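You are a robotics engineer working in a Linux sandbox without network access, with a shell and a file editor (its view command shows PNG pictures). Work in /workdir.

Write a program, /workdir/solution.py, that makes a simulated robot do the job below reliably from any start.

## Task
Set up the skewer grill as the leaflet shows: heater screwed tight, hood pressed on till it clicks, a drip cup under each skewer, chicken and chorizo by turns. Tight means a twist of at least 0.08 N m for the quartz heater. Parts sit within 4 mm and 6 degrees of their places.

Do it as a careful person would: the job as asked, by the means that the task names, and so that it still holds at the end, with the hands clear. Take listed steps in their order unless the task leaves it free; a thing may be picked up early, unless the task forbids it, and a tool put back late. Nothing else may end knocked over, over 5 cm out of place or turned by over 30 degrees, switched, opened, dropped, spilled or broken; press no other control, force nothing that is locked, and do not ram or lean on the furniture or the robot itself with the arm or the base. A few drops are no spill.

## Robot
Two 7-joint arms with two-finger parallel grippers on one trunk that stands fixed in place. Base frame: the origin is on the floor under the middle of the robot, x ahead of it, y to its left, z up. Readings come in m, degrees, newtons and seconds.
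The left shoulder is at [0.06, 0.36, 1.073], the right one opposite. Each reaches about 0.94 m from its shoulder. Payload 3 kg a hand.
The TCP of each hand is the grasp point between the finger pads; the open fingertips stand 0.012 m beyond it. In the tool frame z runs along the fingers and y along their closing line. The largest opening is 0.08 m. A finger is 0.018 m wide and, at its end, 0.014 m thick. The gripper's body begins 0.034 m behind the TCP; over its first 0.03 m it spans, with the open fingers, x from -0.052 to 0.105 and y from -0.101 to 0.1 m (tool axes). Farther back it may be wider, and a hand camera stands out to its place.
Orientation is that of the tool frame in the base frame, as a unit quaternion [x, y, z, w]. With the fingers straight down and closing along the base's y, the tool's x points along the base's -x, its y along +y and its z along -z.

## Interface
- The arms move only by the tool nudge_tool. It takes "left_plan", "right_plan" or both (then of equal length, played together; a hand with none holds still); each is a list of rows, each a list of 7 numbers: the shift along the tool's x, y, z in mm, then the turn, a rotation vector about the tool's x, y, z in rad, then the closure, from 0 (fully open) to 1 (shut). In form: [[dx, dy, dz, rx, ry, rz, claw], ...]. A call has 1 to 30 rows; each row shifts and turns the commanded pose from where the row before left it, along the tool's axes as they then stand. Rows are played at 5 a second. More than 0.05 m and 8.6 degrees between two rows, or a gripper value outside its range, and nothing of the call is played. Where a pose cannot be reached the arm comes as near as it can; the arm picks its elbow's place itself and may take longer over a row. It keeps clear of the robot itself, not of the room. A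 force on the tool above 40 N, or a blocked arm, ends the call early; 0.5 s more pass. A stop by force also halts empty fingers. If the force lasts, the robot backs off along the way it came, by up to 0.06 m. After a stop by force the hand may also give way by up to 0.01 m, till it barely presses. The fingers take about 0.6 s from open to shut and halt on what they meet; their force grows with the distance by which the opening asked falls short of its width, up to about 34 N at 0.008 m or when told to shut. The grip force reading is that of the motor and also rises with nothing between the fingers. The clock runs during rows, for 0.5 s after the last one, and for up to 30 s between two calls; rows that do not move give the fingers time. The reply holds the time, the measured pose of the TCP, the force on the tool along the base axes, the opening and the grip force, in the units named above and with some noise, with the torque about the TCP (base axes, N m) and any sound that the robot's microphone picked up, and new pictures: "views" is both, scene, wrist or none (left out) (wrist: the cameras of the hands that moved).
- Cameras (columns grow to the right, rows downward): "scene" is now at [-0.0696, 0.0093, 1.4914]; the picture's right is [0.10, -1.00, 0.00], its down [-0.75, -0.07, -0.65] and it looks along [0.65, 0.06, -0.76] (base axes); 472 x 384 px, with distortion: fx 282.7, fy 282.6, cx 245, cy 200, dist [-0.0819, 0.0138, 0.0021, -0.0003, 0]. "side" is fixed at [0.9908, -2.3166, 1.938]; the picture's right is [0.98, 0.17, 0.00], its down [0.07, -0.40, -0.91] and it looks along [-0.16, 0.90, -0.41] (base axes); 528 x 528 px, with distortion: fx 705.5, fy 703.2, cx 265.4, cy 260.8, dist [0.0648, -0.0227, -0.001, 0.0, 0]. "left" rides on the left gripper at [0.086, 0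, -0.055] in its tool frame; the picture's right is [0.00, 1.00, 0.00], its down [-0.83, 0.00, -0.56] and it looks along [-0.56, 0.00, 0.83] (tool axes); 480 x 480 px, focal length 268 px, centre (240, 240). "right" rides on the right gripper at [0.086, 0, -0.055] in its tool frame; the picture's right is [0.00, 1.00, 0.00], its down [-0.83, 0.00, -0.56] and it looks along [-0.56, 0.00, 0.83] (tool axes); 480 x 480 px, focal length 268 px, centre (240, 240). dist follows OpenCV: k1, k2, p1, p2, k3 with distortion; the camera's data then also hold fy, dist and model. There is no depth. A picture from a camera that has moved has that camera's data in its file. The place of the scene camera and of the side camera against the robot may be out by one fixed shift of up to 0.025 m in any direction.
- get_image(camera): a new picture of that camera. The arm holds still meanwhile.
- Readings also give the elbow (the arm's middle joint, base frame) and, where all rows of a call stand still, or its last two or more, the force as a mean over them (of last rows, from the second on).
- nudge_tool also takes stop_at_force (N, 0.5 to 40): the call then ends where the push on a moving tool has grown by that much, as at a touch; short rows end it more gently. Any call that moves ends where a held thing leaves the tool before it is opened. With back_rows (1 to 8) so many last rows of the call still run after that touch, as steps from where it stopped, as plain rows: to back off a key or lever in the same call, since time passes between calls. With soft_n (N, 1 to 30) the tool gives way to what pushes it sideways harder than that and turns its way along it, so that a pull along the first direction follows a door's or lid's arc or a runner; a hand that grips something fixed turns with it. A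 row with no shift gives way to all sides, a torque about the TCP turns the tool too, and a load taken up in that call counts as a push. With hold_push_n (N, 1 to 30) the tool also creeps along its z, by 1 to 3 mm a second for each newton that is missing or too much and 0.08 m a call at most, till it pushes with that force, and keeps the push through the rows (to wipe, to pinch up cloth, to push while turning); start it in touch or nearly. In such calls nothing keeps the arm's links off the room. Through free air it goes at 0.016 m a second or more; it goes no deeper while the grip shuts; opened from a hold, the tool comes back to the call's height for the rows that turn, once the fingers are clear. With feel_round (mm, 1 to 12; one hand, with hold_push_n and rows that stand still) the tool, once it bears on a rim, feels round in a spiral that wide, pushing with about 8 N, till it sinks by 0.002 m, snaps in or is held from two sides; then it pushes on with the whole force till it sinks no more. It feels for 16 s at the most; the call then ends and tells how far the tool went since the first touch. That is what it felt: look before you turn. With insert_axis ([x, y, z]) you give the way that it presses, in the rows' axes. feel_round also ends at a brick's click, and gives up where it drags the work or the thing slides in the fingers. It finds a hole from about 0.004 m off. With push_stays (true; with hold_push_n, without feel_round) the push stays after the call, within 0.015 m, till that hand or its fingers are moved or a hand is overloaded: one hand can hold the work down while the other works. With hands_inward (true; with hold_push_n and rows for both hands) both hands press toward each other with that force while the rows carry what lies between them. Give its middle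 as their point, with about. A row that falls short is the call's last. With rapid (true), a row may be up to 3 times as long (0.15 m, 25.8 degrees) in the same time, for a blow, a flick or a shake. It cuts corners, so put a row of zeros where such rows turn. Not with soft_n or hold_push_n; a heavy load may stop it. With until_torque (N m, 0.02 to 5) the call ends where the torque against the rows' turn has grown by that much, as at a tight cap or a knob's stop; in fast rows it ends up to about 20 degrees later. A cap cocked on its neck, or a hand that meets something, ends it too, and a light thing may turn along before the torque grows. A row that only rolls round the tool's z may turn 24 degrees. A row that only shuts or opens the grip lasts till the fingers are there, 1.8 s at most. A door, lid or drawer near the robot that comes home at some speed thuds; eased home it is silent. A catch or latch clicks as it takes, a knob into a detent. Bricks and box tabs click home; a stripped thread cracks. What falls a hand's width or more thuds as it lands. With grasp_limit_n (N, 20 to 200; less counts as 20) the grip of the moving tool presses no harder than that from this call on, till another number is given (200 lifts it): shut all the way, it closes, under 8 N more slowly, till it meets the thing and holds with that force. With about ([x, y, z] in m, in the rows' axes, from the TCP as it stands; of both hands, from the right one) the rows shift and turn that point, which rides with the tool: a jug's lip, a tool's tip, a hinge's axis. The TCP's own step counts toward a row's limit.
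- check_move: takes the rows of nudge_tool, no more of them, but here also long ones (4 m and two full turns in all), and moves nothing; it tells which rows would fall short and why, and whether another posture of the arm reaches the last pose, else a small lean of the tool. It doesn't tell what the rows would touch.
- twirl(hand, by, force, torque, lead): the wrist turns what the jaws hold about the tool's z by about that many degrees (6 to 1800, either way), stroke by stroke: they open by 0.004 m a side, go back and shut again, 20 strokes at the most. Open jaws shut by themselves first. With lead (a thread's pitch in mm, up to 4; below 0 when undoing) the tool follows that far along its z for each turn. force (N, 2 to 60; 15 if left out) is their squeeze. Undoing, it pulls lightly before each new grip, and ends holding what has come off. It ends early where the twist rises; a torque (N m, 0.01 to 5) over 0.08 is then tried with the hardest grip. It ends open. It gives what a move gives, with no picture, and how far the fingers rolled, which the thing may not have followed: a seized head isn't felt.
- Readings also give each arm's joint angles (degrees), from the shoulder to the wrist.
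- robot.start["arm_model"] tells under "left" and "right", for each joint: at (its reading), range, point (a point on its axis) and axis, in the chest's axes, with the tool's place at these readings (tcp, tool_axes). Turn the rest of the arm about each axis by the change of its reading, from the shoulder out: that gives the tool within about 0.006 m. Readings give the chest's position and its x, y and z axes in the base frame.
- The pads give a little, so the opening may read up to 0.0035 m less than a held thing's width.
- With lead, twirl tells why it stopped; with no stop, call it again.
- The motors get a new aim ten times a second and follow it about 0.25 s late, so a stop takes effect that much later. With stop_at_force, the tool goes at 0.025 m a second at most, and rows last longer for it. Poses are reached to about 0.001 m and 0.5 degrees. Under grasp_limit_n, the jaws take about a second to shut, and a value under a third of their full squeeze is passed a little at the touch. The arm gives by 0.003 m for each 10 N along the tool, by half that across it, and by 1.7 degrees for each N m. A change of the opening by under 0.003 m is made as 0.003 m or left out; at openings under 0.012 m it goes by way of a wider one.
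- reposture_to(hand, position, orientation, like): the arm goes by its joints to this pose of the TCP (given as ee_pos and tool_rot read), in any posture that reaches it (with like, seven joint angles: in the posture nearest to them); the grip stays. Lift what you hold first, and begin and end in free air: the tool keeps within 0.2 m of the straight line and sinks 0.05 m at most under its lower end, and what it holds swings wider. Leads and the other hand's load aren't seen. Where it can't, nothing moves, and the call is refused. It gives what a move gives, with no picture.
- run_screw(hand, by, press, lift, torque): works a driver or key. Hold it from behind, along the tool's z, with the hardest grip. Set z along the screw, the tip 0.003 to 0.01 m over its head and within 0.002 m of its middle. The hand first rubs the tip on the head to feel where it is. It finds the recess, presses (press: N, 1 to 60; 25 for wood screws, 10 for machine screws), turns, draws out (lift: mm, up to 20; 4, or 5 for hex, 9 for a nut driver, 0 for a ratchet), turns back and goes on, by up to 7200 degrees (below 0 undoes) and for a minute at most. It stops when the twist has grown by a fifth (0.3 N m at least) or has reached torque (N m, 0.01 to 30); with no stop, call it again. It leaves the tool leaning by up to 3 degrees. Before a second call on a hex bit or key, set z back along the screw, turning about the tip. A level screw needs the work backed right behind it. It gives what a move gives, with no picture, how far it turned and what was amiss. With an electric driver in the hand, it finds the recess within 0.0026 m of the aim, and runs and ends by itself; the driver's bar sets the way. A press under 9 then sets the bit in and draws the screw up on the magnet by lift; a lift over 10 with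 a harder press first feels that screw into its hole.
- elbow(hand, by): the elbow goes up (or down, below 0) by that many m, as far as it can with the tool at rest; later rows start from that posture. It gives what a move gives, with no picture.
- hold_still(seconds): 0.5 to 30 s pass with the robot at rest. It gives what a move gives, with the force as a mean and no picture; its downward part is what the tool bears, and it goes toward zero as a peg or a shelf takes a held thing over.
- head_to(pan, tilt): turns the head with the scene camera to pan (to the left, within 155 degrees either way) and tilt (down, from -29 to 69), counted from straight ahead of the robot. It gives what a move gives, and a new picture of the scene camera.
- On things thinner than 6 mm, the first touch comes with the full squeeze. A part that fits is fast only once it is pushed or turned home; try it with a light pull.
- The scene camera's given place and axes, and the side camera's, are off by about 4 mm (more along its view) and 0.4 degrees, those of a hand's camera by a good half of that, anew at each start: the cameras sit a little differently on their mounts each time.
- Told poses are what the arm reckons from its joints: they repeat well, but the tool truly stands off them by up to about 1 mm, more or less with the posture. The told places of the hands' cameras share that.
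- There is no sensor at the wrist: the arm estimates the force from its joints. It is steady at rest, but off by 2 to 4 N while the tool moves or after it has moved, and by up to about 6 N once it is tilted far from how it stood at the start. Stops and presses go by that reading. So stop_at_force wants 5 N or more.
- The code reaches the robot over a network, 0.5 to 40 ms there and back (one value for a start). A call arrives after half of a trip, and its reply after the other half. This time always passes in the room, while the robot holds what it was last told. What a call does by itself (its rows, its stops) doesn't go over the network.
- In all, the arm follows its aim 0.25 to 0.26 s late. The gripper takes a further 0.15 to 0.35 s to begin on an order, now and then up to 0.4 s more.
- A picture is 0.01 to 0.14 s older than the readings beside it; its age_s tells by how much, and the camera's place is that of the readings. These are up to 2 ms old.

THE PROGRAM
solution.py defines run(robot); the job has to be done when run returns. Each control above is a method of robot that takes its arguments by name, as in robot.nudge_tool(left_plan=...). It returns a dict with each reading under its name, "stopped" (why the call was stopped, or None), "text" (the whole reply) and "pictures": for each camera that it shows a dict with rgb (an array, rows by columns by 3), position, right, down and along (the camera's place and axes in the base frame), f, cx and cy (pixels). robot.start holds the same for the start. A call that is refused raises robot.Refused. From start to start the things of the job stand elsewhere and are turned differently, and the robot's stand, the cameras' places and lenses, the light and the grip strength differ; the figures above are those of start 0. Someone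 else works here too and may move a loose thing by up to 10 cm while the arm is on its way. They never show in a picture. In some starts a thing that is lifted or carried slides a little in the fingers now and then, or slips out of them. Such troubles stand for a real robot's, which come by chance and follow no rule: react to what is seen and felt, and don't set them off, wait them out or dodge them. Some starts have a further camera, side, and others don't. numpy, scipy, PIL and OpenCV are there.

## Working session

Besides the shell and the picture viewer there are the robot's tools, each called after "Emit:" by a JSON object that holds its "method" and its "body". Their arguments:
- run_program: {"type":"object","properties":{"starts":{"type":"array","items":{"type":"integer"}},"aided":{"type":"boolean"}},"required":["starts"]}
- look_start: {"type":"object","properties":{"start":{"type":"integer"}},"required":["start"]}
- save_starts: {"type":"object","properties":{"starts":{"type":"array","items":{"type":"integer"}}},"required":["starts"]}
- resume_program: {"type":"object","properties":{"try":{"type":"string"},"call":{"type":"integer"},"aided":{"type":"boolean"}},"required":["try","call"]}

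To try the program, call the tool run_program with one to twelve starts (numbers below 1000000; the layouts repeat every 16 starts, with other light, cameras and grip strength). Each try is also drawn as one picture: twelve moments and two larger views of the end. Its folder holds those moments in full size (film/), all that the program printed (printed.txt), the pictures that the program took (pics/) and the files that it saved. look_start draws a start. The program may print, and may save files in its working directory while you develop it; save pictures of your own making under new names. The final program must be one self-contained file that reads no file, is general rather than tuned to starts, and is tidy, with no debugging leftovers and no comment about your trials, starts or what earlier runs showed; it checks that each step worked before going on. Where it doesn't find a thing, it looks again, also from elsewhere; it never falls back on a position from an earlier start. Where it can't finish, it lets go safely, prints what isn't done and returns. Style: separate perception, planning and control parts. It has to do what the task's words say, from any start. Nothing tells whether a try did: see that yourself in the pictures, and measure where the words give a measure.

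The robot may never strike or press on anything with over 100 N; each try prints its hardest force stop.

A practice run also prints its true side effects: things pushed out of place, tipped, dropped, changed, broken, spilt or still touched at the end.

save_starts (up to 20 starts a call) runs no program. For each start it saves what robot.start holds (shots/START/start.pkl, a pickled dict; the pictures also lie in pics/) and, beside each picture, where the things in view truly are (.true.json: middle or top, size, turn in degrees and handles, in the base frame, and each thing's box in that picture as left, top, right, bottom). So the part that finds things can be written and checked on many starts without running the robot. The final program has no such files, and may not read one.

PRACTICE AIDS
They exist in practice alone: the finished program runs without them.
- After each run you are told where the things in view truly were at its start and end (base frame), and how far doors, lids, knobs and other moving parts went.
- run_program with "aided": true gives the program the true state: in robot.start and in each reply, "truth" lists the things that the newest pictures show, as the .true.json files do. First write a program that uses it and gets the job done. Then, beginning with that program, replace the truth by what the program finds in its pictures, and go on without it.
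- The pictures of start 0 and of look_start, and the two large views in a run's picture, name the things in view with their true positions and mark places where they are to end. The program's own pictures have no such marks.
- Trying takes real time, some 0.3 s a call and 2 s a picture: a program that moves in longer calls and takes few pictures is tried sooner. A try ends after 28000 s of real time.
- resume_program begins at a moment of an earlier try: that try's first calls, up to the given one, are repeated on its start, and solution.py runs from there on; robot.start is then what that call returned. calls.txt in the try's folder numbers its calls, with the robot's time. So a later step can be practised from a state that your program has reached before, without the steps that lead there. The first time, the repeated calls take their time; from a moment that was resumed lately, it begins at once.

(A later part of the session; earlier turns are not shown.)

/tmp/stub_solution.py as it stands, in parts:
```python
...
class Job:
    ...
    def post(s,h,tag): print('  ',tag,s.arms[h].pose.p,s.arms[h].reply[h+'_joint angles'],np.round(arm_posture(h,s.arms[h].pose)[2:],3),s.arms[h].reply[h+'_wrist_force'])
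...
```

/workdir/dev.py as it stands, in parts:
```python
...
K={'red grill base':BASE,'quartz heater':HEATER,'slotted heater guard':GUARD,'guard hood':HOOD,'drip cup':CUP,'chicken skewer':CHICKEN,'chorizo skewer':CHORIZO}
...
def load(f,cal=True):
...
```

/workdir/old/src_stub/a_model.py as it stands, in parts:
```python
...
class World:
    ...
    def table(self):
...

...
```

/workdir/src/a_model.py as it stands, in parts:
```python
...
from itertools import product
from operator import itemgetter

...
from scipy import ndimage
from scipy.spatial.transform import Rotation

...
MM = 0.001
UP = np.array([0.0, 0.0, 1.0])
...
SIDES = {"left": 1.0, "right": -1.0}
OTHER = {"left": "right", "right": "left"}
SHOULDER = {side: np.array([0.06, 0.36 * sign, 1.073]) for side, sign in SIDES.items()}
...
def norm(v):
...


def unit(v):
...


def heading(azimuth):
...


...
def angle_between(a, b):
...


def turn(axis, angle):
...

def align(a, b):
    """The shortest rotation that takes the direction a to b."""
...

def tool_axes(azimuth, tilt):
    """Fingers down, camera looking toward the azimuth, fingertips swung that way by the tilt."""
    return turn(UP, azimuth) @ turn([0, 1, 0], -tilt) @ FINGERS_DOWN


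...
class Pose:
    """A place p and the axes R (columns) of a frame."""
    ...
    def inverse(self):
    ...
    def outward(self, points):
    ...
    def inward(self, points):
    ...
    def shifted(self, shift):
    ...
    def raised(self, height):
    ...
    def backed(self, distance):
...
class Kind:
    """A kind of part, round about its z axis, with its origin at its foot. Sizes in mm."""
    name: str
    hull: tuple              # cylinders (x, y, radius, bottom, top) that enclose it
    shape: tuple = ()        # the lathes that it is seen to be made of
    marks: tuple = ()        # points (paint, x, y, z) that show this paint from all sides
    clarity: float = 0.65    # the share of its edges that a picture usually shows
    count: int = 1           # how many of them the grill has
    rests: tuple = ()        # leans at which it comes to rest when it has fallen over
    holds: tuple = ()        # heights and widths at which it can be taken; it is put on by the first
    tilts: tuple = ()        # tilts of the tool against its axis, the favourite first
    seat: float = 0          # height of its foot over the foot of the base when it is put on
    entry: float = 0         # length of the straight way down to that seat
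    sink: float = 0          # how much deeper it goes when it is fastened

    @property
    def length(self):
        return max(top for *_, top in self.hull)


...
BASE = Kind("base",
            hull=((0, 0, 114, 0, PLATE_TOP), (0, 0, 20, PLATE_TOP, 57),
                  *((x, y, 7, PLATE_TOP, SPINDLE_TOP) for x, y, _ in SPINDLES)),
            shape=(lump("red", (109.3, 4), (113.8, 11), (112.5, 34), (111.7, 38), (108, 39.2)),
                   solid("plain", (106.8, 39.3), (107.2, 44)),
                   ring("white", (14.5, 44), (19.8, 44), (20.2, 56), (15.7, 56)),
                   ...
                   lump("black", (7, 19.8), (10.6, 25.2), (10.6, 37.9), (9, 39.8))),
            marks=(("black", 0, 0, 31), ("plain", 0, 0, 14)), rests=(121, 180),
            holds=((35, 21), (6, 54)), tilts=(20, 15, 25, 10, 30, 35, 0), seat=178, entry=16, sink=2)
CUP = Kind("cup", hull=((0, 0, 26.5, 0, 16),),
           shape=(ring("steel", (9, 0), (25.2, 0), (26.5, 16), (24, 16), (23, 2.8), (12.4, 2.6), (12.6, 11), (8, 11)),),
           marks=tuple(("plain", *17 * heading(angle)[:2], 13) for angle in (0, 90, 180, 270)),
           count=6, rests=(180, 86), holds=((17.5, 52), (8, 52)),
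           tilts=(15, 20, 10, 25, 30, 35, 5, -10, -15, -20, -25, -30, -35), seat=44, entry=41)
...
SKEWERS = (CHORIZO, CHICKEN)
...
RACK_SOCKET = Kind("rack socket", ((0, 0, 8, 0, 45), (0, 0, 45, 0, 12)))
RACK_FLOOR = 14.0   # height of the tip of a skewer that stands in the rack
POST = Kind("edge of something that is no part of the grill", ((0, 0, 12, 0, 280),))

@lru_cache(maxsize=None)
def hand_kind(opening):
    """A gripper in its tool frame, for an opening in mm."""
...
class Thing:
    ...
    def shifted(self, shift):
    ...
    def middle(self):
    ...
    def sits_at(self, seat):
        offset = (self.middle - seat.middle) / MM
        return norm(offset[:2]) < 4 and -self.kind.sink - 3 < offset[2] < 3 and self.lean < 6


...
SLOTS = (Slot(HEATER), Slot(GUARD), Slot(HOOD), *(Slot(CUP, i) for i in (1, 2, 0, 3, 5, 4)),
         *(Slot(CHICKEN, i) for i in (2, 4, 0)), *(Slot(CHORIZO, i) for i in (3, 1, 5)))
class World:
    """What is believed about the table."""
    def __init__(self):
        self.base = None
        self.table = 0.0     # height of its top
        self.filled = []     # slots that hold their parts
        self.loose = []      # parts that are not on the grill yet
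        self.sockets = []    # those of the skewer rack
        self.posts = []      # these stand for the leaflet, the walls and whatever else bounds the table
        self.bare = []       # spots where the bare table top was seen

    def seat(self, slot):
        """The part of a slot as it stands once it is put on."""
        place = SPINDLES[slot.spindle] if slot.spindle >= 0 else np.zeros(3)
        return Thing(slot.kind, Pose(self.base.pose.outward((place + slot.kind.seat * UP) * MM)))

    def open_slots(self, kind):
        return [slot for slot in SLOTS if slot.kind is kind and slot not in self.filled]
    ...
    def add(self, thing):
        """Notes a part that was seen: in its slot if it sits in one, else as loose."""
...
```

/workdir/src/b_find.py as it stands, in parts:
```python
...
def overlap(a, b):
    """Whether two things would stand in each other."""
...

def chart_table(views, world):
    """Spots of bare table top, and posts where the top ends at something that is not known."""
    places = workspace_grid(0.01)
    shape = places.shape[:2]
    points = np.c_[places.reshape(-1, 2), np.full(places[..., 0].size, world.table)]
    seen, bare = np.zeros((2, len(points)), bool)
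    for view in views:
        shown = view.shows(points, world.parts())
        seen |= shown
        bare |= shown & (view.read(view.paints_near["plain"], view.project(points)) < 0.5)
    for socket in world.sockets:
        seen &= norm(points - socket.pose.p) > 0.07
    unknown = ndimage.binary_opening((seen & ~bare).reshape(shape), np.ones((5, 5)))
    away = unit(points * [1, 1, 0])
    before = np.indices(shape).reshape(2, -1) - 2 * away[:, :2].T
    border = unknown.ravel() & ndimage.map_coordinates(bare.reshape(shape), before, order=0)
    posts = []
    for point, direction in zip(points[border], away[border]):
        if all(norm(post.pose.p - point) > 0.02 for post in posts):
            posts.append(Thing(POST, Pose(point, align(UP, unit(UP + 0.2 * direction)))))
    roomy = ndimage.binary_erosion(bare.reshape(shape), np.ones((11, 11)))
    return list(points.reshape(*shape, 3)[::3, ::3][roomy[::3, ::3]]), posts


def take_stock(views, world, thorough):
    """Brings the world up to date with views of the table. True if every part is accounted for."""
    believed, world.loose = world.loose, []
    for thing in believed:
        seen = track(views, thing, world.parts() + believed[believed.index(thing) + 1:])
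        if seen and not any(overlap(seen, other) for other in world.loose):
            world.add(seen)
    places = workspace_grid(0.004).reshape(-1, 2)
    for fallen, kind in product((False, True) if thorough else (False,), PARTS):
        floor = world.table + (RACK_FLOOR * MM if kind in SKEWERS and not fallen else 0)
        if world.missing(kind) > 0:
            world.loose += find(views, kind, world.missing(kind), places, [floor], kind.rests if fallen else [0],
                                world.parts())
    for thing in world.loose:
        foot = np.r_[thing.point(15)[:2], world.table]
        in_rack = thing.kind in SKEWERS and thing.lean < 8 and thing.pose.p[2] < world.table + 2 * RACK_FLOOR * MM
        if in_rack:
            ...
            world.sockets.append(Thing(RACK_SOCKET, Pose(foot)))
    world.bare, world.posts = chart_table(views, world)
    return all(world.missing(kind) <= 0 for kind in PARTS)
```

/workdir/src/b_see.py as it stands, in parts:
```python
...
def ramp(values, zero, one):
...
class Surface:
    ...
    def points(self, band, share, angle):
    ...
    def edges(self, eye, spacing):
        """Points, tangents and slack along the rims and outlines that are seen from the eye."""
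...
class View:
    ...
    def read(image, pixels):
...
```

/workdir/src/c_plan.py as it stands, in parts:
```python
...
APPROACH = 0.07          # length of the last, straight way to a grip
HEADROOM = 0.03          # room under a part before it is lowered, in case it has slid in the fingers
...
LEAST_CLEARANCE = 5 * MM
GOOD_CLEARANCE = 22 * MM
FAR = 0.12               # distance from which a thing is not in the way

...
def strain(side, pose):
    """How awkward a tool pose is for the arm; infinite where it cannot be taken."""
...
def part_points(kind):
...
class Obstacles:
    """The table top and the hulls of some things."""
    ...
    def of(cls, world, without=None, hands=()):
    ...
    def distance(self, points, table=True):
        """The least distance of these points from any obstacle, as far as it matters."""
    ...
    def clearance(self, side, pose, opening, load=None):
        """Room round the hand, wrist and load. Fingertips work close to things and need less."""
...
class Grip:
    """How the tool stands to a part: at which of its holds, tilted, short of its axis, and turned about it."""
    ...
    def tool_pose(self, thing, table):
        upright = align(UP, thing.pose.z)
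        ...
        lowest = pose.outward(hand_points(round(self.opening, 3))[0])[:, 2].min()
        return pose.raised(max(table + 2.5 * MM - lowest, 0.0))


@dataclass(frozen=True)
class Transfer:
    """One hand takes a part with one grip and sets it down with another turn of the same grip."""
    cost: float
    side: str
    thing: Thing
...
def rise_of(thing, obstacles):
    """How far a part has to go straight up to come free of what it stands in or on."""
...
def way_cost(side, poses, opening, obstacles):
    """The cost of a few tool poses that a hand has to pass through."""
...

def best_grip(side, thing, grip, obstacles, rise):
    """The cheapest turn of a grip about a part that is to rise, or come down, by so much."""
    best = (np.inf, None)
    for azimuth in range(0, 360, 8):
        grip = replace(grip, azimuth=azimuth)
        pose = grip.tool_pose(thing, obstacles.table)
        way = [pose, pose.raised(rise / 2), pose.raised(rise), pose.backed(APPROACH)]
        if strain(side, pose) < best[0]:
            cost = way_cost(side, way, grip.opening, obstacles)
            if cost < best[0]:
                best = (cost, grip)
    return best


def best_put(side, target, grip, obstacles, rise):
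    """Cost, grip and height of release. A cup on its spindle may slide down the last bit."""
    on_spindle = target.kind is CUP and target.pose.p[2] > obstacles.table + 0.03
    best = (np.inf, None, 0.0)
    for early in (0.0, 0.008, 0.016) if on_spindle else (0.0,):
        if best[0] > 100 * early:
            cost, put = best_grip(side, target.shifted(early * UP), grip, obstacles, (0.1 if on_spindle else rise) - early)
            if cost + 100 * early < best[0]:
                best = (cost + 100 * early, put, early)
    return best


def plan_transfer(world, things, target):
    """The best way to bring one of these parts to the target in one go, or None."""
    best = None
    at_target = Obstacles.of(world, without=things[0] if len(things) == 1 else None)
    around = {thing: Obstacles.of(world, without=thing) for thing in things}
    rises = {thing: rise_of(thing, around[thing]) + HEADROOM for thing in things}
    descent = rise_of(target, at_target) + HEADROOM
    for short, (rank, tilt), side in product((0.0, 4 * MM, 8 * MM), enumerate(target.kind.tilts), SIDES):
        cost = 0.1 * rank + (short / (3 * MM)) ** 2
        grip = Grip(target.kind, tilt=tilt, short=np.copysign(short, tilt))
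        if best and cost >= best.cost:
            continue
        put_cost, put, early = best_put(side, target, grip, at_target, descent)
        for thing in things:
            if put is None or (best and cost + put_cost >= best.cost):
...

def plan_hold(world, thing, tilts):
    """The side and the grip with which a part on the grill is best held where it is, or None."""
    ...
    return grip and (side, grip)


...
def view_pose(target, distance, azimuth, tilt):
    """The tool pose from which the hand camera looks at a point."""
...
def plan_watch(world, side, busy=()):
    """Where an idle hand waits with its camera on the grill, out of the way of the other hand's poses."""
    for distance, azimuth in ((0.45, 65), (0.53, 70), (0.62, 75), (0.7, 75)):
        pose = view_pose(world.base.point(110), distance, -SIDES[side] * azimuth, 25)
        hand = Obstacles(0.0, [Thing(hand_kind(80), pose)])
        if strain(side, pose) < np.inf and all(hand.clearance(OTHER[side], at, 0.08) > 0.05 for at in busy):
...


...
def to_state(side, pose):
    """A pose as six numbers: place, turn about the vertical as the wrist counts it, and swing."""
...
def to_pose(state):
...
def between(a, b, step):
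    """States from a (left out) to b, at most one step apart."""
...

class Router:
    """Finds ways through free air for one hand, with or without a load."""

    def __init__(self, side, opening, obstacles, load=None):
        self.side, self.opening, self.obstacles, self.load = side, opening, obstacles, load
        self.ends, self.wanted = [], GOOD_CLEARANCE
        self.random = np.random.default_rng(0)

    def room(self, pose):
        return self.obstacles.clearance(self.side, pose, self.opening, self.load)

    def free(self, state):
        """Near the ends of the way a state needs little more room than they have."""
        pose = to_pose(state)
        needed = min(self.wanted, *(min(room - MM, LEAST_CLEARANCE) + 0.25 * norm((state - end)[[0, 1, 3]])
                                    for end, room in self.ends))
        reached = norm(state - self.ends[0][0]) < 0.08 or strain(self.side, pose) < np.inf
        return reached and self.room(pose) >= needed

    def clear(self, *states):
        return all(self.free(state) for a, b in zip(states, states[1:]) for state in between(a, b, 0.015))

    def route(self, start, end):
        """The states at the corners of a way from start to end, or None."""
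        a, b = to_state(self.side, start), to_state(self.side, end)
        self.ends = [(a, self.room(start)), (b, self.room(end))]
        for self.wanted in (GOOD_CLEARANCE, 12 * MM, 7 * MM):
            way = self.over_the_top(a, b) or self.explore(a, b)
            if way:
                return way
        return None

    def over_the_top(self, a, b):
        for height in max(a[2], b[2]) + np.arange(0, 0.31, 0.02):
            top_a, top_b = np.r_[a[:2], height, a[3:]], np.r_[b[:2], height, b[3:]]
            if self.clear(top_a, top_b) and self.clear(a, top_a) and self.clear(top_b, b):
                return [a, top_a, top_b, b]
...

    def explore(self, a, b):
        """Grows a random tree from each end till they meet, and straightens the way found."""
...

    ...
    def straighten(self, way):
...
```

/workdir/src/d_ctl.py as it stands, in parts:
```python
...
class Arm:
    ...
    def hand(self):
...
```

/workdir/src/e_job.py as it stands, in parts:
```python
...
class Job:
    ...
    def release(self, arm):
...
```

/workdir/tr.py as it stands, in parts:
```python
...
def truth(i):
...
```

```bash
cd /workdir && python - <<'E'
s=open('src/c_plan.py').read()
a=s.index('def best_grip');b=s.index('def plan_hold')
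s=s[:a]+'''def best_grip(side, thing, grip, obstacles, rise):
    """The cheapest turn of a grip about a part that is to rise, or come down, by so much."""
    best = (np.inf, None)
    upright = align(UP, thing.pose.z)
    for azimuth in range(0, 360, 6):
        if (upright @ tool_axes(azimuth, grip.tilt))[2, 2] > -0.5:
            continue
        grip = replace(grip, azimuth=azimuth)
        pose = grip.tool_pose(thing, obstacles.table)
        if strain(side, pose) < best[0] and grip.reaches(thing, pose):
            way = [pose, pose.raised(rise / 2), pose.raised(rise), pose.backed(APPROACH)]
            cost = way_cost(side, way, grip.opening, obstacles) + (pose.R[2, 1] / 0.2) ** 2
            if cost < best[0]:
                best = (cost, grip)
    return best


def best_put(side, target, grip, obstacles, rise):
    """Cost, grip and height of release. A cup on its spindle may slide down the last bit."""
    on_spindle = target.kind is CUP and target.lean < 1 and target.pose.p[2] > obstacles.table + 0.03
    best = (np.inf, None, 0.0)
    for early in (0.0, 0.008, 0.016, 0.022) if on_spindle else (0.0,):
        if best[0] > 100 * early:
            cost, put = best_grip(side, target.shifted(early * UP), grip, obstacles, rise - early)
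            if cost + 100 * early < best[0]:
                best = (cost + 100 * early, put, early)
    return best


def usual_grips(kind):
    """The grips with which a part can be put on, each with its cost."""
    return [(0.1 * rank + (short / 3) ** 2, Grip(kind, tilt=tilt, short=np.copysign(short, tilt) * MM))
            for short in (0, 4, 8) if short < kind.holds[0][1] / 3 for rank, tilt in enumerate(kind.tilts)]


def all_grips(kind):
    return [(0.0, Grip(kind, hold, tilt)) for hold in range(len(kind.holds)) for tilt in range(-180, 180, 6)]


def overreach(points):
    """By how much places lie farther out than an arm reaches with ease."""
    return np.maximum(np.min([norm((points - at)[..., :2]) for at in SHOULDER.values()], axis=0) - EASY_REACH, 0)


class Planner:
    """Chooses transfers in the world as it is believed to be now."""

    def __init__(self, world):
        self.world = world
        self.room_for, self.best_take = lru_cache(None)(self.room_for), lru_cache(None)(self.best_take)

    def room_for(self, thing, without):
        """The obstacles round a part, and how far it rises or comes down among them."""
        obstacles = Obstacles.of(self.world, without)
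        return obstacles, rise_of(thing, obstacles) + HEADROOM

    def best_take(self, side, thing, grip):
        return best_grip(side, thing, grip, *self.room_for(thing, thing))

    def transfer(self, things, target, grips):
        """The best way to bring one of these parts to the target in one go, or None."""
        best, least = None, np.inf
        for (grip_cost, grip), side in product(grips, SIDES):
            if grip_cost >= least:
                continue
            take_cost, take, thing = min(((*self.best_take(side, t, grip), t) for t in things), key=itemgetter(0))
            if grip_cost + take_cost >= least:
                continue
            put_cost, put, early = best_put(side, target, grip, *self.room_for(target, thing))
            if grip_cost + take_cost + put_cost < least:
                least = grip_cost + take_cost + put_cost
                best = Transfer(least, side, thing, target, take, put, early)
        return best

    def spots(self, room, cost):
        """A few bare spots of the table with so much room round them, the cheapest first."""
        obstacles, chosen = Obstacles.of(self.world), []
        for spot in sorted(self.world.bare, key=cost):
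            if all(norm(spot - other) > 0.07 for other in chosen) and obstacles.distance(spot[None], False) > room:
                chosen.append(spot)
        return chosen[:5]

    def stand_up(self, thing):
        """A transfer that sets a fallen part upright, or tilts it so far that it falls upright, or None."""
        kind = thing.kind
        if kind in SKEWERS:
            targets = [Thing(kind, socket.pose.raised(RACK_FLOOR * MM)) for socket in self.world.sockets]
            targets = [target for target in targets if not any(overlap(target, t) for t in self.world.loose)]
            choices = [targets]
        else:
            spots = self.spots(0.06, lambda spot: self.inconvenience(spot, thing))[:3]
            choices = [[resting(kind, spot, lean, azimuth) for azimuth in range(0, 360, 45 if lean else 360)]
                       for lean in (0, *kind.rights) for spot in spots]
        return self.first_easy(thing, choices)

    def lay_nearer(self, thing):
        """A transfer that lays a fallen part down so that it can be stood up afterward, or None."""
        kind = thing.kind
        for spot in self.spots(kind.length * MM / 2 + 0.02, lambda spot: self.inconvenience(spot, thing))[:3]:
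            targets = [resting(kind, spot, kind.rests[0], azimuth) for azimuth in range(0, 360, 45)]
            transfers = [self.transfer([thing], target, all_grips(kind)) for target in targets]
            for transfer in sorted(filter(None, transfers), key=attrgetter("cost")):
                if self.stand_up(transfer.target):
                    return transfer
        return None

    def inconvenience(self, spot, thing):
        return norm(spot - thing.middle) + 4 * overreach(spot) + 4 * max(0.15 - self.world.inland(spot), 0)

    def first_easy(self, thing, choices):
        """The best transfer to a target of the first choice, or of later ones as long as it is awkward."""
        best = None
        for targets in choices:
            transfers = [best, *(self.transfer([thing], target, all_grips(thing.kind)) for target in targets)]
            best = min(filter(None, transfers), key=attrgetter("cost"), default=None)
            if best and best.cost < AWKWARD:
                break
        return best

    def change_hands(self, things, seat):
        """A transfer to a spot between the arms from which a part can go on to its seat, or None."""
        grips = usual_grips(seat.kind)
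        for spot in self.spots(0.06, lambda spot: max(norm(spot - at) for at in SHOULDER.values())):
            parked = Thing(seat.kind, Pose(spot))
            transfer = self.transfer([parked], seat, grips) and self.transfer(things, parked, grips)
            if transfer:
                return transfer
        return None

    def toward(self, slot):
        """The next transfer toward filling a slot, or None. Parts that have fallen are cleared first."""
        seat, spare = self.world.seat(slot), self.world.spare(slot.kind)
        fallen = [thing for thing in spare if thing.lean > 8 or thing.pose.p[2] > self.world.table + 0.025]
        standing = [thing for thing in spare if thing not in fallen]
        for things in filter(None, [*([thing] for thing in fallen), standing]):
            transfer = self.transfer(things, seat, usual_grips(slot.kind))
            if transfer:
                return replace(transfer, slot=slot)
            if things is standing and slot.kind not in SKEWERS:
                transfer = self.change_hands(things, seat)
            elif things is not standing:
                transfer = self.stand_up(*things) or self.lay_nearer(*things)
            if transfer:
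                return transfer
        return None


'''+s[b:]
s=s.replace('''        return pose.raised(max(table + 2.5 * MM - lowest, 0.0))
''','''        return pose.raised(max(table + 2.5 * MM - lowest, 0.0))

    def reaches(self, thing, tool):
        """Whether the pads cover enough of the part's axis; the table may keep them off it."""
        heights = np.clip(self.kind.holds[self.hold][0] + np.arange(-10, 11), 1, self.kind.length - 1)
        x, _, z = tool.inward(thing.pose.p + np.outer(np.unique(heights) * MM, thing.pose.z)).T / MM
        return np.sum((np.abs(x) < 8) & (z < 10)) >= 4
''')
s=s.replace('''FAR = 0.12 ''','''EASY_REACH = 0.66        # level distance from a shoulder up to which the hand can turn freely
AWKWARD = 6.0            # the cost from which a transfer is only taken if there is no better one
FAR = 0.12 ''')
s=s.replace('''        pose = view_pose(world.base.point(110), distance, -SIDES[side] * azimuth, 25)
''','''        towards = -SIDES[side] * azimuth
        pose = Pose(world.base.point(300) - distance * heading(towards), tool_axes(towards, 15))
''').replace("((0.45, 65), (0.53, 70), (0.62, 75), (0.7, 75))","((0.27, 72), (0.33, 76), (0.39, 78), (0.45, 78))")
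a=s.index('class Router')
s=s[:a]+'''class Router:
    """Finds ways through free air for one hand. A load is carried low, within reach and off the table's edges."""

    def __init__(self, world, side, opening, other_hand, load=None):
        self.world, self.side, self.opening, self.load = world, side, opening, load
        self.obstacles = Obstacles.of(world, hands=[other_hand])
        self.ends, self.wanted, self.most_strain = [], GOOD_CLEARANCE, 0.0
        self.random = np.random.default_rng(0)

    def room(self, pose):
        return self.obstacles.clearance(self.side, pose, self.opening, self.load)

    def free(self, state):
        """Near the ends of the way a state needs little more room than they have."""
        pose = to_pose(state)
        needed = min(self.wanted, *(min(room - MM, LEAST_CLEARANCE) + 0.25 * norm((state - end)[[0, 1, 3]])
                                    for end, room in self.ends))
        reached = norm(state - self.ends[0][0]) < 0.08 or strain(self.side, pose) < self.most_strain
        return reached and self.room(pose) >= needed

    def clear(self, *corners):
        states = np.vstack([between(a, b, 0.015) for a, b in zip(corners, corners[1:])])
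        return all(map(self.free, self.random.permutation(states)))

    def route(self, start, end):
        """The states at the corners of a way from start to end, or None."""
        a, b = to_state(self.side, start), to_state(self.side, end)
        self.ends = [(a, self.room(start)), (b, self.room(end))]
        self.most_strain = max(strain(self.side, start), strain(self.side, end)) + 2
        for self.wanted in (GOOD_CLEARANCE, 12 * MM, 7 * MM):
            way = self.over_the_top(a, b) or self.explore(a, b)
            if way:
                return self.relax(way) if self.load else self.straighten(way)
        return None

'''+s[s.index('    def over_the_top'):]+'''
    def risk(self, *corners):
        """The length of a way, counted more where it would be worse if the load fell."""
        total = 0.0
        for a, b in zip(corners, corners[1:]):
            ends = [to_pose(state).outward(self.load.pose.outward(part_points(self.load.kind))) for state in (a, b)]
            places = np.linspace(*(np.r_[points.mean(axis=0)[:2], points[:, 2].min()] for points in ends), 9)
            height = np.maximum(places[:, 2] - self.world.table, 0)
            exposure = 1 + 20 * overreach(places) + 6 * ramp(self.world.inland(places), 0.06 + height, 0)
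            total += norm(b - a) * np.mean((0.015 + height) * exposure)
        return total

    def relax(self, way):
        """Shifts the corners of a way at random as long as that makes it less risky."""
        way = list(way)
        while len(way) < 6:
            longest = np.argmax(norm(np.diff(way, axis=0)))
            way.insert(longest + 1, (way[longest] + way[longest + 1]) / 2)
        for scale in np.geomspace(0.08, 0.01, 900):
            first, count = self.random.integers(1, len(way) - 1), self.random.integers(1, 3)
            piece = way[first - 1:first + count + 1]
            shift = scale * self.random.normal(size=6) * (self.random.random(6) < [0.7, 0.7, 0.7, 0.3, 0, 0])
            moved = [piece[0], *(state + shift for state in piece[1:-1]), piece[-1]]
            if self.risk(*moved) < self.risk(*piece) and self.clear(*moved):
                way[first - 1:first + count + 1] = moved
        for at in range(len(way) - 2, 0, -1):
            before, corner, after = way[at - 1:at + 2]
            if self.risk(before, after) < 1.05 * self.risk(before, corner, after) and self.clear(before, after):
                del way[at]
        return way
'''
open('src/c_plan.py','w').write(s)

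s=open('src/a_model.py').read()
s=s.replace("from operator import itemgetter","from operator import attrgetter, itemgetter")
s=s.replace("from scipy.spatial.transform","from scipy.spatial import ConvexHull\nfrom scipy.spatial.transform")
s=s.replace("def tool_axes(","@lru_cache(maxsize=None)\ndef tool_axes(")
s=s.replace('''    holds: tuple = () ''','''    rights: tuple = ()       # leans from which it falls upright by itself
    holds: tuple = () ''')
s=s.replace("rests=(121, 180),","rests=(121, 180), rights=(20, 35, 50),").replace("count=6, rests=(180, 86), holds","count=6, rests=(180, 86), rights=(20, 40, 92, 98, 104), holds")
s=s.replace('''        return norm(offset[:2]) < 4 and -self.kind.sink - 3 < offset[2] < 3 and self.lean < 6
''','''        return (norm(offset[:2]) < 4 and -self.kind.sink - 3 < offset[2] < 3
                and angle_between(self.pose.z, seat.pose.z) < 6)


def foot_height(kind, lean):
    """How high the foot of a part is over a floor on which it rests with this lean."""
    sine, cosine = np.sin(np.radians(lean)), np.cos(np.radians(lean))
    return MM * max(radius * sine - height * cosine for lathe in kind.shape for radius, height in lathe.corners)


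def resting(kind, spot, lean, azimuth):
    """A part that rests with its middle over a spot, and leans toward the azimuth."""
    axes = turn(UP, azimuth) @ turn([0, 1, 0], lean)
    foot = spot - kind.length / 2 * MM * axes[:, 2] * [1, 1, 0] + foot_height(kind, lean) * UP
    return Thing(kind, Pose(foot, axes))
''')
s=s.replace('''        self.bare = []       # spots where the bare table top was seen
''','''        self.bare = []       # spots where the bare table top was seen
        self.edges = None    # of the table top: rows (a, b, c) with a x + b y + c < 0 on it
        self.lost_at = None  # where a part was last lost

    def inland(self, points):
        """How far places lie from the nearest edge of the table."""
        return -np.max(points[..., :2] @ self.edges[:, :2].T + self.edges[:, 2], axis=-1)
''')
open('src/a_model.py','w').write(s)

s=open('src/b_find.py').read()
s=s.replace('''        if all(norm(post.pose.p - point) > 0.02 for post in posts):
            posts.append(Thing(POST, Pose(point, align(UP, unit(UP + 0.2 * direction)))))
    roomy = ndimage.binary_erosion(bare.reshape(shape), np.ones((11, 11)))
    return list(points.reshape(*shape, 3)[::3, ::3][roomy[::3, ::3]]), posts
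''','''        if all(norm(post.pose.p - point) > 0.02 for post in world.posts):
            world.posts.append(Thing(POST, Pose(point, align(UP, unit(UP + 0.35 * direction)))))
    roomy = ndimage.binary_erosion(bare.reshape(shape), np.ones((9, 9)))
    world.bare = list(points.reshape(*shape, 3)[::3, ::3][roomy[::3, ::3]])
    top = points[ndimage.binary_dilation(roomy, np.ones((9, 9))).ravel() | (norm(points - world.base.pose.p) < 0.12)]
    world.edges = ConvexHull(top[:, :2]).equations
''').replace('''    posts = []
    for point, direction in zip(points[border], away[border]):''','''    world.posts = []
    for point, direction in zip((points + 0.012 * away)[border], away[border]):''').replace("world.bare, world.posts = chart_table(views, world)","chart_table(views, world)")
s=s.replace('"""Spots of bare table top, and posts where the top ends at something that is not known."""','"""Notes the bare spots and the edges of the table top, and sets posts where it ends at something unknown."""')
open('src/b_find.py','w').write(s)
E
sed -i "s/w.outline=x.get('outline',.*;w.lost_at/w.edges=x.get('edges',np.array([[-1,0,.52],[1,0,-1.11],[0,1,-.6],[0,-1,-.7]]));w.lost_at/" dev.py
cat > tplan.py <<'E'
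from dev import *
from tr import truth
from multiprocessing import Pool
def mkworld(i):
    w=World();w.table=0.74;w.edges=np.array([[-1,0,.52],[1,0,-1.11],[0,1,-.6],[0,-1,-.7]])
    for t in truth(i):
        th=Thing(K[t['name']],Pose(np.r_[t['centre'][:2],t['foot_top_z'][0]],turn(UP,t['yaw'])))
        if th.kind is BASE:w.base=th
        else:w.loose.append(th)
        if 'skewer' in t['name']: w.sockets.append(Thing(RACK_SOCKET,Pose(np.r_[t['centre'][:2],0.74])))
    for p in [np.array([0.95+0.1*y,y,.74]) for y in np.arange(-.3,.04,.02)]+[np.array([x,.61,.74]) for x in np.arange(.7,1.1,.02)]:
        w.posts.append(Thing(POST,Pose(p,align(UP,unit(UP+0.35*unit(p*[1,1,0]))))))
    return w
def mkbare(w):
    o=Obstacles.of(w);w.bare=[p for x in np.arange(.58,1.0,.03) for y in np.arange(-.6,.55,.03) for p in [np.array([x,y,.74])] if o.distance(p[None],False)>0.05]
def sim(w,slots=SLOTS,route=True,verbose=False):
    out='';ok=True
    for s in slots:
      for n in range(5):
        if s in w.filled:break
        mkbare(w);t0=time.time();p=Planner(w).toward(s);t1=time.time()
        if p is None or n==4: out+=f'  {s} NONE {t1-t0:.0f}s\n';ok=False;w.filled.append(s);break
        a=p.take.tool_pose(p.thing,0.74);b=p.put.tool_pose(p.target,0.74);w.loose.remove(p.thing);o=Obstacles.of(w);k=s.kind
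        idle=plan_watch(w,OTHER[p.side],[a,a.raised(.15),b,b.raised(.15)]);r=[a.p]
        if route:r=Router(w,p.side,p.take.width,Thing(hand_kind(80),idle),Thing(k,a.inverse()@p.thing.pose)).route(a.raised(rise_of(p.thing,o)),b.raised((k.entry*MM if p.slot or k in SKEWERS and p.target.lean<8 else 0)+HEADROOM))
        if p.cost>5 or not r or verbose or not p.slot:out+=f'  {str(s):22} {"" if p.slot else f"PARK lean {p.thing.lean:.0f}>{p.target.lean:.0f} at {p.target.middle}"} {p.cost:5.1f} {p.side:5} hold {p.take.hold} tilt {p.take.tilt} short {p.take.short} early {p.early} az {p.take.azimuth} {p.put.azimuth} {t1-t0:.1f}s {time.time()-t1:.1f}s '+(' '.join(str((x[:3]*100).round().astype(int)) for x in r) if r else 'NO ROUTE')+'\n'
        ok&=bool(r)
        w.add(resting(k,np.r_[p.target.middle[:2],.74],0,0) if round(p.target.lean) in k.rights else p.target)
    return ok,out
def one(i): w=mkworld(i);return f'== {i} {w.base.pose.p}\n'+sim(w,verbose=len(sys.argv)<4)[1]
if __name__=='__main__':
    with Pool(2) as p:print(''.join(p.map(one,list(map(int,sys.argv[1:])))))
E
time python tplan.py 0 7
```

```text
== 0 [ 0.71 -0.05  0.74]
  heater                    1.0 left  hold 0 tilt 55 short 0.0 early 0.0 az 354 330 0.5s 1.5s [91 10 87] [84  8 88] [79 10 90] [75  5 95] [71 -5 95]
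  guard                     2.6 left  hold 0 tilt 50 short 0.0 early 0.0 az 348 330 0.4s 2.0s [95 16 88] [75 11 93] [ 72   4 106] [ 71  -5 108]
  hood                      0.0 left  hold 0 tilt 20 short 0.0 early 0.0 az 0 330 0.0s 1.8s [88 36 79] [73 34 81] [67 11 82] [73  4 96] [ 71  -5 100]
  cup on spindle 2          3.3 right hold 0 tilt 20 short 0.0 early 0.016 az 48 108 15.0s 1.9s [59 23 77] [68 20 81] [77  9 97] [80 -5 95] [78 -8 87]
  cup on spindle 3          3.5 left  hold 0 tilt 20 short 0.0 early 0.016 az 336 264 14.2s 1.8s [66 14 77] [65 15 78] [64 17 79] [74  8 83] [77  0 87]
  cup on spindle 1          6.7 right hold 0 tilt 30 short 0.0 early 0.0 az 42 84 9.5s 1.9s [70 23 77] [67 17 79] [66 10 86] [64  3 96] [ 64 -10  96] [ 72 -12  87]
  cup on spindle 4          1.4 left  hold 0 tilt 25 short 0.0 early 0.0 az 354 294 4.1s 1.5s [68 31 77] [68 27 78] [66 13 78] [66 10 82] [70  3 87]
  cup on spindle 6          1.8 left  hold 0 tilt 20 short 0.0 early 0.0 az 342 30 3.0s 2.4s [82 23 77] [73 22 78] [68 16 79] [62  4 89] [62 -6 85] [65 -9 87]
  cup on spindle 5          1.5 left  hold 0 tilt 20 short 0.0 early 0.0 az 300 336 2.5s 1.6s [80 14 77] [70 14 78] [66 12 79] [64 10 81] [65 -1 86] [64 -2 87]
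  chicken on spindle 3      0.1 right hold 0 tilt 15 short 0.0 early 0.0 az 12 12 0.2s 2.5s [ 76 -39  96] [ 70 -36  92] [ 68 -33  92] [ 68 -22  92] [ 78 -14  99] [ 77   0 101]
  chicken on spindle 5      0.0 right hold 0 tilt 15 short 0.0 early 0.0 az 6 30 0.1s 2.3s [ 75 -32  96] [ 69 -29  92] [ 68 -22  92] [ 68 -18  98] [ 64  -2 101]
  chicken on spindle 1      0.0 right hold 0 tilt 15 short 0.0 early 0.0 az 6 18 0.0s 1.2s [ 76 -25  96] [ 70 -21  94] [ 69 -17  96] [ 72 -12 101]
  chorizo on spindle 4      0.1 right hold 0 tilt 15 short 0.0 early 0.0 az 6 60 0.3s 2.8s [ 82 -39  96] [ 72 -34  95] [ 71 -22  96] [ 78 -15 107] [ 75  -2 113] [ 70   3 101]
  chorizo on spindle 2      0.1 right hold 0 tilt 15 short 0.0 early 0.0 az 12 12 0.1s 2.1s [ 83 -32  96] [ 72 -27  93] [ 71 -23  94] [ 77 -16  96] [ 78  -8 101]
  chorizo on spindle 6      0.0 right hold 0 tilt 15 short 0.0 early 0.0 az 6 24 0.0s 1.8s [ 82 -25  96] [ 75 -24  97] [ 71 -23  95] [ 68 -17  96] [ 65  -9 101]
== 7 [ 0.72 -0.06  0.74]
  heater                    0.0 left  hold 0 tilt 30 short 0.0 early 0.0 az 348 330 0.1s 2.3s [88 15 87] [81 14 90] [71 11 90] [70  3 96] [72 -6 95]
  guard                     4.5 left  hold 0 tilt 55 short 0.004 early 0.0 az 348 330 0.5s 1.7s [96 20 88] [84 15 91] [74 10 92] [ 72   0 106] [ 71  -6 108]
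  hood                      0.8 left  hold 0 tilt 25 short 0.0 early 0.0 az 0 330 0.2s 1.9s [91 35 79] [68 23 83] [67 12 83] [70  6 95] [ 72  -6 100]
  cup on spindle 2          6.4 right hold 0 tilt 20 short 0.0 early 0.0 az 48 132 11.5s 2.0s [72 14 77] [68 12 82] [66 -3 99] [ 69 -11 101] [ 73 -13  96] [ 76 -12  87]
  cup on spindle 3         21.0 left  hold 0 tilt -35 short -0.008 early 0.016 az 324 84 13.9s 2.0s [69 34 77] [66 27 80] [63 25 78] [66 14 78] [73  6 86] [79 -4 87]
  cup on spindle 1          3.2 left  hold 0 tilt 15 short 0.0 early 0.0 az 348 18 7.9s 1.9s [71 22 77] [66 17 78] [65 13 78] [60  4 83] [ 58 -12  83] [ 69 -13  87]
  cup on spindle 4          1.9 left  hold 0 tilt 20 short 0.0 early 0.0 az 0 252 3.9s 2.2s [78 36 77] [72 33 78] [68 14 78] [65 11 80] [74  1 87]
  cup on spindle 6          1.6 left  hold 0 tilt 25 short 0.0 early 0.0 az 318 354 3.2s 1.9s [81 22 77] [70 19 79] [65 11 78] [63  7 82] [61  1 84] [64 -7 87]
  cup on spindle 5          1.5 left  hold 0 tilt 25 short 0.0 early 0.008 az 312 312 2.4s 1.0s [80 14 77] [69 11 78] [66  8 83] [67  0 87]
  chicken on spindle 3      0.1 right hold 0 tilt 15 short 0.0 early 0.0 az 12 36 0.2s 2.7s [ 76 -39  96] [ 78 -40 103] [ 79 -26 110] [ 75 -14 101] [ 79  -5 101]
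  chicken on spindle 5      0.0 right hold 0 tilt 15 short 0.0 early 0.0 az 6 30 0.1s 3.2s [ 75 -32  96] [ 69 -28  92] [ 66 -12 102] [65 -4 99] [ 67   0 101]
  chicken on spindle 1      0.0 right hold 0 tilt 15 short 0.0 early 0.0 az 6 18 0.0s 1.0s [ 76 -25  96] [ 71 -21  94] [ 69 -17  98] [ 69 -13 101]
  chorizo on spindle 4      0.1 right hold 0 tilt 15 short 0.0 early 0.0 az 6 30 0.3s 2.6s [ 82 -39  96] [ 69 -33  95] [ 70 -20 100] [ 77 -14 108] [ 76  -4 111] [ 74   1 101]
  chorizo on spindle 2      0.1 right hold 0 tilt 15 short 0.0 early 0.0 az 12 48 0.2s 2.6s [ 83 -32  96] [ 72 -28  95] [ 70 -22  93] [ 76 -12 101]
  chorizo on spindle 6      0.0 right hold 0 tilt 15 short 0.0 early 0.0 az 6 24 0.0s 2.2s [ 82 -25  96] [ 75 -25  97] [ 65 -21  94] [ 63 -12  98] [ 64  -7 101]

real	1m20.175s
user	2m32.891s
sys	0m2.966s
```

```bash
cd /workdir && python - <<'E'
s=open('src/c_plan.py').read()
a=s.index('        for (grip_cost, grip), side in product(grips, SIDES):');b=s.index('    def spots(')
s=s[:a]+'''        at_target = self.room_for(target, things[0] if len(things) == 1 else None)
        put_with = lru_cache(None)(lambda side, grip: best_put(side, target, grip, *at_target))
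        for (grip_cost, grip), side in product(grips, SIDES):
            put_cost = 0.0
            for thing in things:
                if grip_cost + put_cost >= least:
                    break
                take_cost, take = self.best_take(side, thing, grip)
                if grip_cost + take_cost < least:
                    put_cost, put, early = put_with(side, grip)
                    if grip_cost + take_cost + put_cost < least:
                        least = grip_cost + take_cost + put_cost
                        best = Transfer(least, side, thing, target, take, put, early)
        return best

'''+s[b:]
a=s.index('    def over_the_top');b=s.index('    def explore')
s=s[:a]+'''    def level_way(self, a, b):
        """The lowest way that goes up, then level with a bulge to one side, then down."""
        aside = np.r_[unit(np.cross(UP, (b - a)[:3])), 0, 0, 0]
        for rise, bulge in product(np.arange(0, 0.31, 0.02), (0, 0.06, -0.06, 0.12, -0.12, 0.18, -0.18)):
            top_a, top_b = (np.r_[end[:2], max(a[2], b[2]) + rise, end[3:]] for end in (a, b))
            way = [a, top_a, *(top_a + share * (top_b - top_a) + bulge * aside for share in (0.35, 0.8)), top_b, b]
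            if self.clear(*way):
                return way
        return None

'''+s[b:]
s=s.replace("self.over_the_top(a, b)","self.level_way(a, b)")
open('src/c_plan.py','w').write(s)
E
cat > t.py <<'E'
from tplan import *
def one(n):
    rng=np.random.default_rng(n);w=mkworld(n%16);w.base=Thing(BASE,Pose(np.array([rng.uniform(.66,.78),rng.uniform(-.11,.03),.74]),turn(UP,rng.uniform(-120,-60))))
    w.loose=[t for t in w.loose if t.kind in SKEWERS];w.filled=list(SLOTS[:3]);out=[]
    for s in SLOTS[3:7]:
        t=w.seat(s);o=Planner(w).room_for(t,None);best=np.inf
        for (c,g),side in product(usual_grips(CUP),SIDES):
            if c<best and abs(g.tilt-0)<=30:best=min(best,c+best_put(side,t,g,*o)[0])
        out.append((overreach(t.pose.p)+EASY_REACH,t.pose.p[0],best));w.filled.append(s)
    return out
with Pool(2) as p:O=np.array(sum(p.map(one,range(60)),[]))
for col in (0,1):
  for lo in np.arange(.72,.87,.01):
    m=(O[:,col]>=lo)&(O[:,col]<lo+.01);print(round(lo,2),np.sort(O[m,2]).round(0))
E
time python t.py
```

```text
Still running in the background as job /tmp/bash_jobs.1000/6561cf413fe6 (pid 3083).
```

```bash
sleep 120; cat /tmp/bash_jobs.1000/6561cf413fe6/std*; top -bn1 | head -12
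```

```text
top - 07:54:28 up  2:07,  0 users,  load average: 1.43, 1.73, 1.29
Tasks: 84 total, 2 running, 82 sleep, 0 d-sleep, 0 stopped, 0 zombie
%Cpu(s): 50.0 us,  2.4 sy,  0.0 ni, 45.2 id,  2.4 wa,  0.0 hi,  0.0 si,  0.0 st 
MiB Mem :   3984.7 total,   3560.6 free,    401.5 used,    254.4 buff/cache     
MiB Swap:      0.0 total,      0.0 free,      0.0 used.   3583.2 avail Mem 

  PID USER      PR  NI    VIRT    RES    SHR S  %CPU  %MEM     TIME+ COMMAND
 3089 agent     20   0  360628  54684  13084 R  99.1   1.3  11:41.15 python3.13
    1 root      10 -10   65380  13332  10140 S   0.0   0.3   0:33.26 process_a+
    2 root      20   0       0      0      0 S   0.0   0.0   0:00.00 kthreadd
    3 root      20   0       0      0      0 S   0.0   0.0   0:00.00 pool_work+
    4 root       0 -20       0      0      0 I   0.0   0.0   0:00.00 kworker/R+
```

```bash
sleep 45; cat /tmp/bash_jobs.1000/6561cf413fe6/std*
```

```text
real	11m55.746s
user	22m37.513s
sys	0m5.775s
0.72 [1. 1. 1. 2. 2. 2. 2. 2. 3. 4. 4.]
0.73 [ 1.  1.  1.  1.  1.  2.  2.  2.  2.  3.  3.  4.  5. 10.]
0.74 [ 1.  1.  1.  1.  2.  2.  2.  2.  2.  2.  2.  2.  3.  3.  4.  4.  5. 14. inf inf]
0.75 [1. 2. 2. 2. 2. 2. 2. 2. 2. 2. 3. 3. 3. 3. 3. 4. 4. 4. 4. 4. 6.]
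0.76 [ 1.  2.  2.  2.  2.  3.  3.  3.  3.  5.  5. inf]
0.77 [1. 1. 1. 2. 2. 2. 2. 2. 2. 3. 3. 3. 3. 3. 3. 3. 4. 4. 4. 6. 6. 6. 7.]
0.78 [1. 2. 2. 2. 3. 3. 3. 3. 3. 4. 5. 8.]
0.79 [ 2.  2.  2.  2.  3.  3.  3.  4.  4.  4.  4.  5.  6.  9. inf]
0.8 [ 3.  4.  4.  4.  6.  6.  7.  8. 10. 10. inf inf inf inf]
0.81 [ 2.  3.  3.  4.  5.  5.  9. 18. inf inf]
0.82 [ 3.  4.  5.  6.  7.  7.  9. 15. 17. 18. inf inf inf]
0.83 [ 5.  6.  8. 10. 17. inf inf inf inf inf]
0.84 [inf inf]
0.85 [inf inf inf]
0.86 [inf]
0.87 []
0.72 [1. 2. 2. 2. 2. 2.]
0.73 [1. 1. 1. 1. 1. 2. 2. 2. 2. 2. 2. 3. 3. 3. 3. 3. 3. 3. 3. 4. 4. 6.]
0.74 [1. 1. 1. 1. 2. 2. 2. 2. 2. 2. 3. 3. 3. 3. 4. 4. 4.]
0.75 [1. 1. 1. 2. 2. 2. 2. 2. 2. 2. 2. 2. 2. 2. 3. 4. 4. 4. 8.]
0.76 [ 2.  3.  3.  3.  3.  3.  3.  3.  4.  4.  4.  5.  6.  6.  7. 10.]
0.77 [ 2.  2.  2.  2.  2.  3.  3.  3.  3.  3.  3.  4.  4.  4.  4.  5.  5.  6.  6. inf]
0.78 [ 2.  2.  2.  2.  3.  3.  3.  3.  3.  3.  3.  3.  5.  5.  5.  6.  9. 14. inf]
0.79 [ 2.  3.  4.  5.  8. 10. 10. inf]
0.8 [ 2.  3.  4.  4.  4.  4.  8. 17. inf inf inf]
0.81 [ 3.  4.  4.  4.  5.  5.  5.  7.  9. inf inf inf inf inf]
0.82 [ 3.  6.  6.  6.  6.  7.  7.  8. 10. 15. 17. inf inf inf inf inf]
0.83 [ 9. 18. 18. inf inf inf]
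0.84 [inf inf inf inf inf]
0.85 []
0.86 []
0.87 []
```

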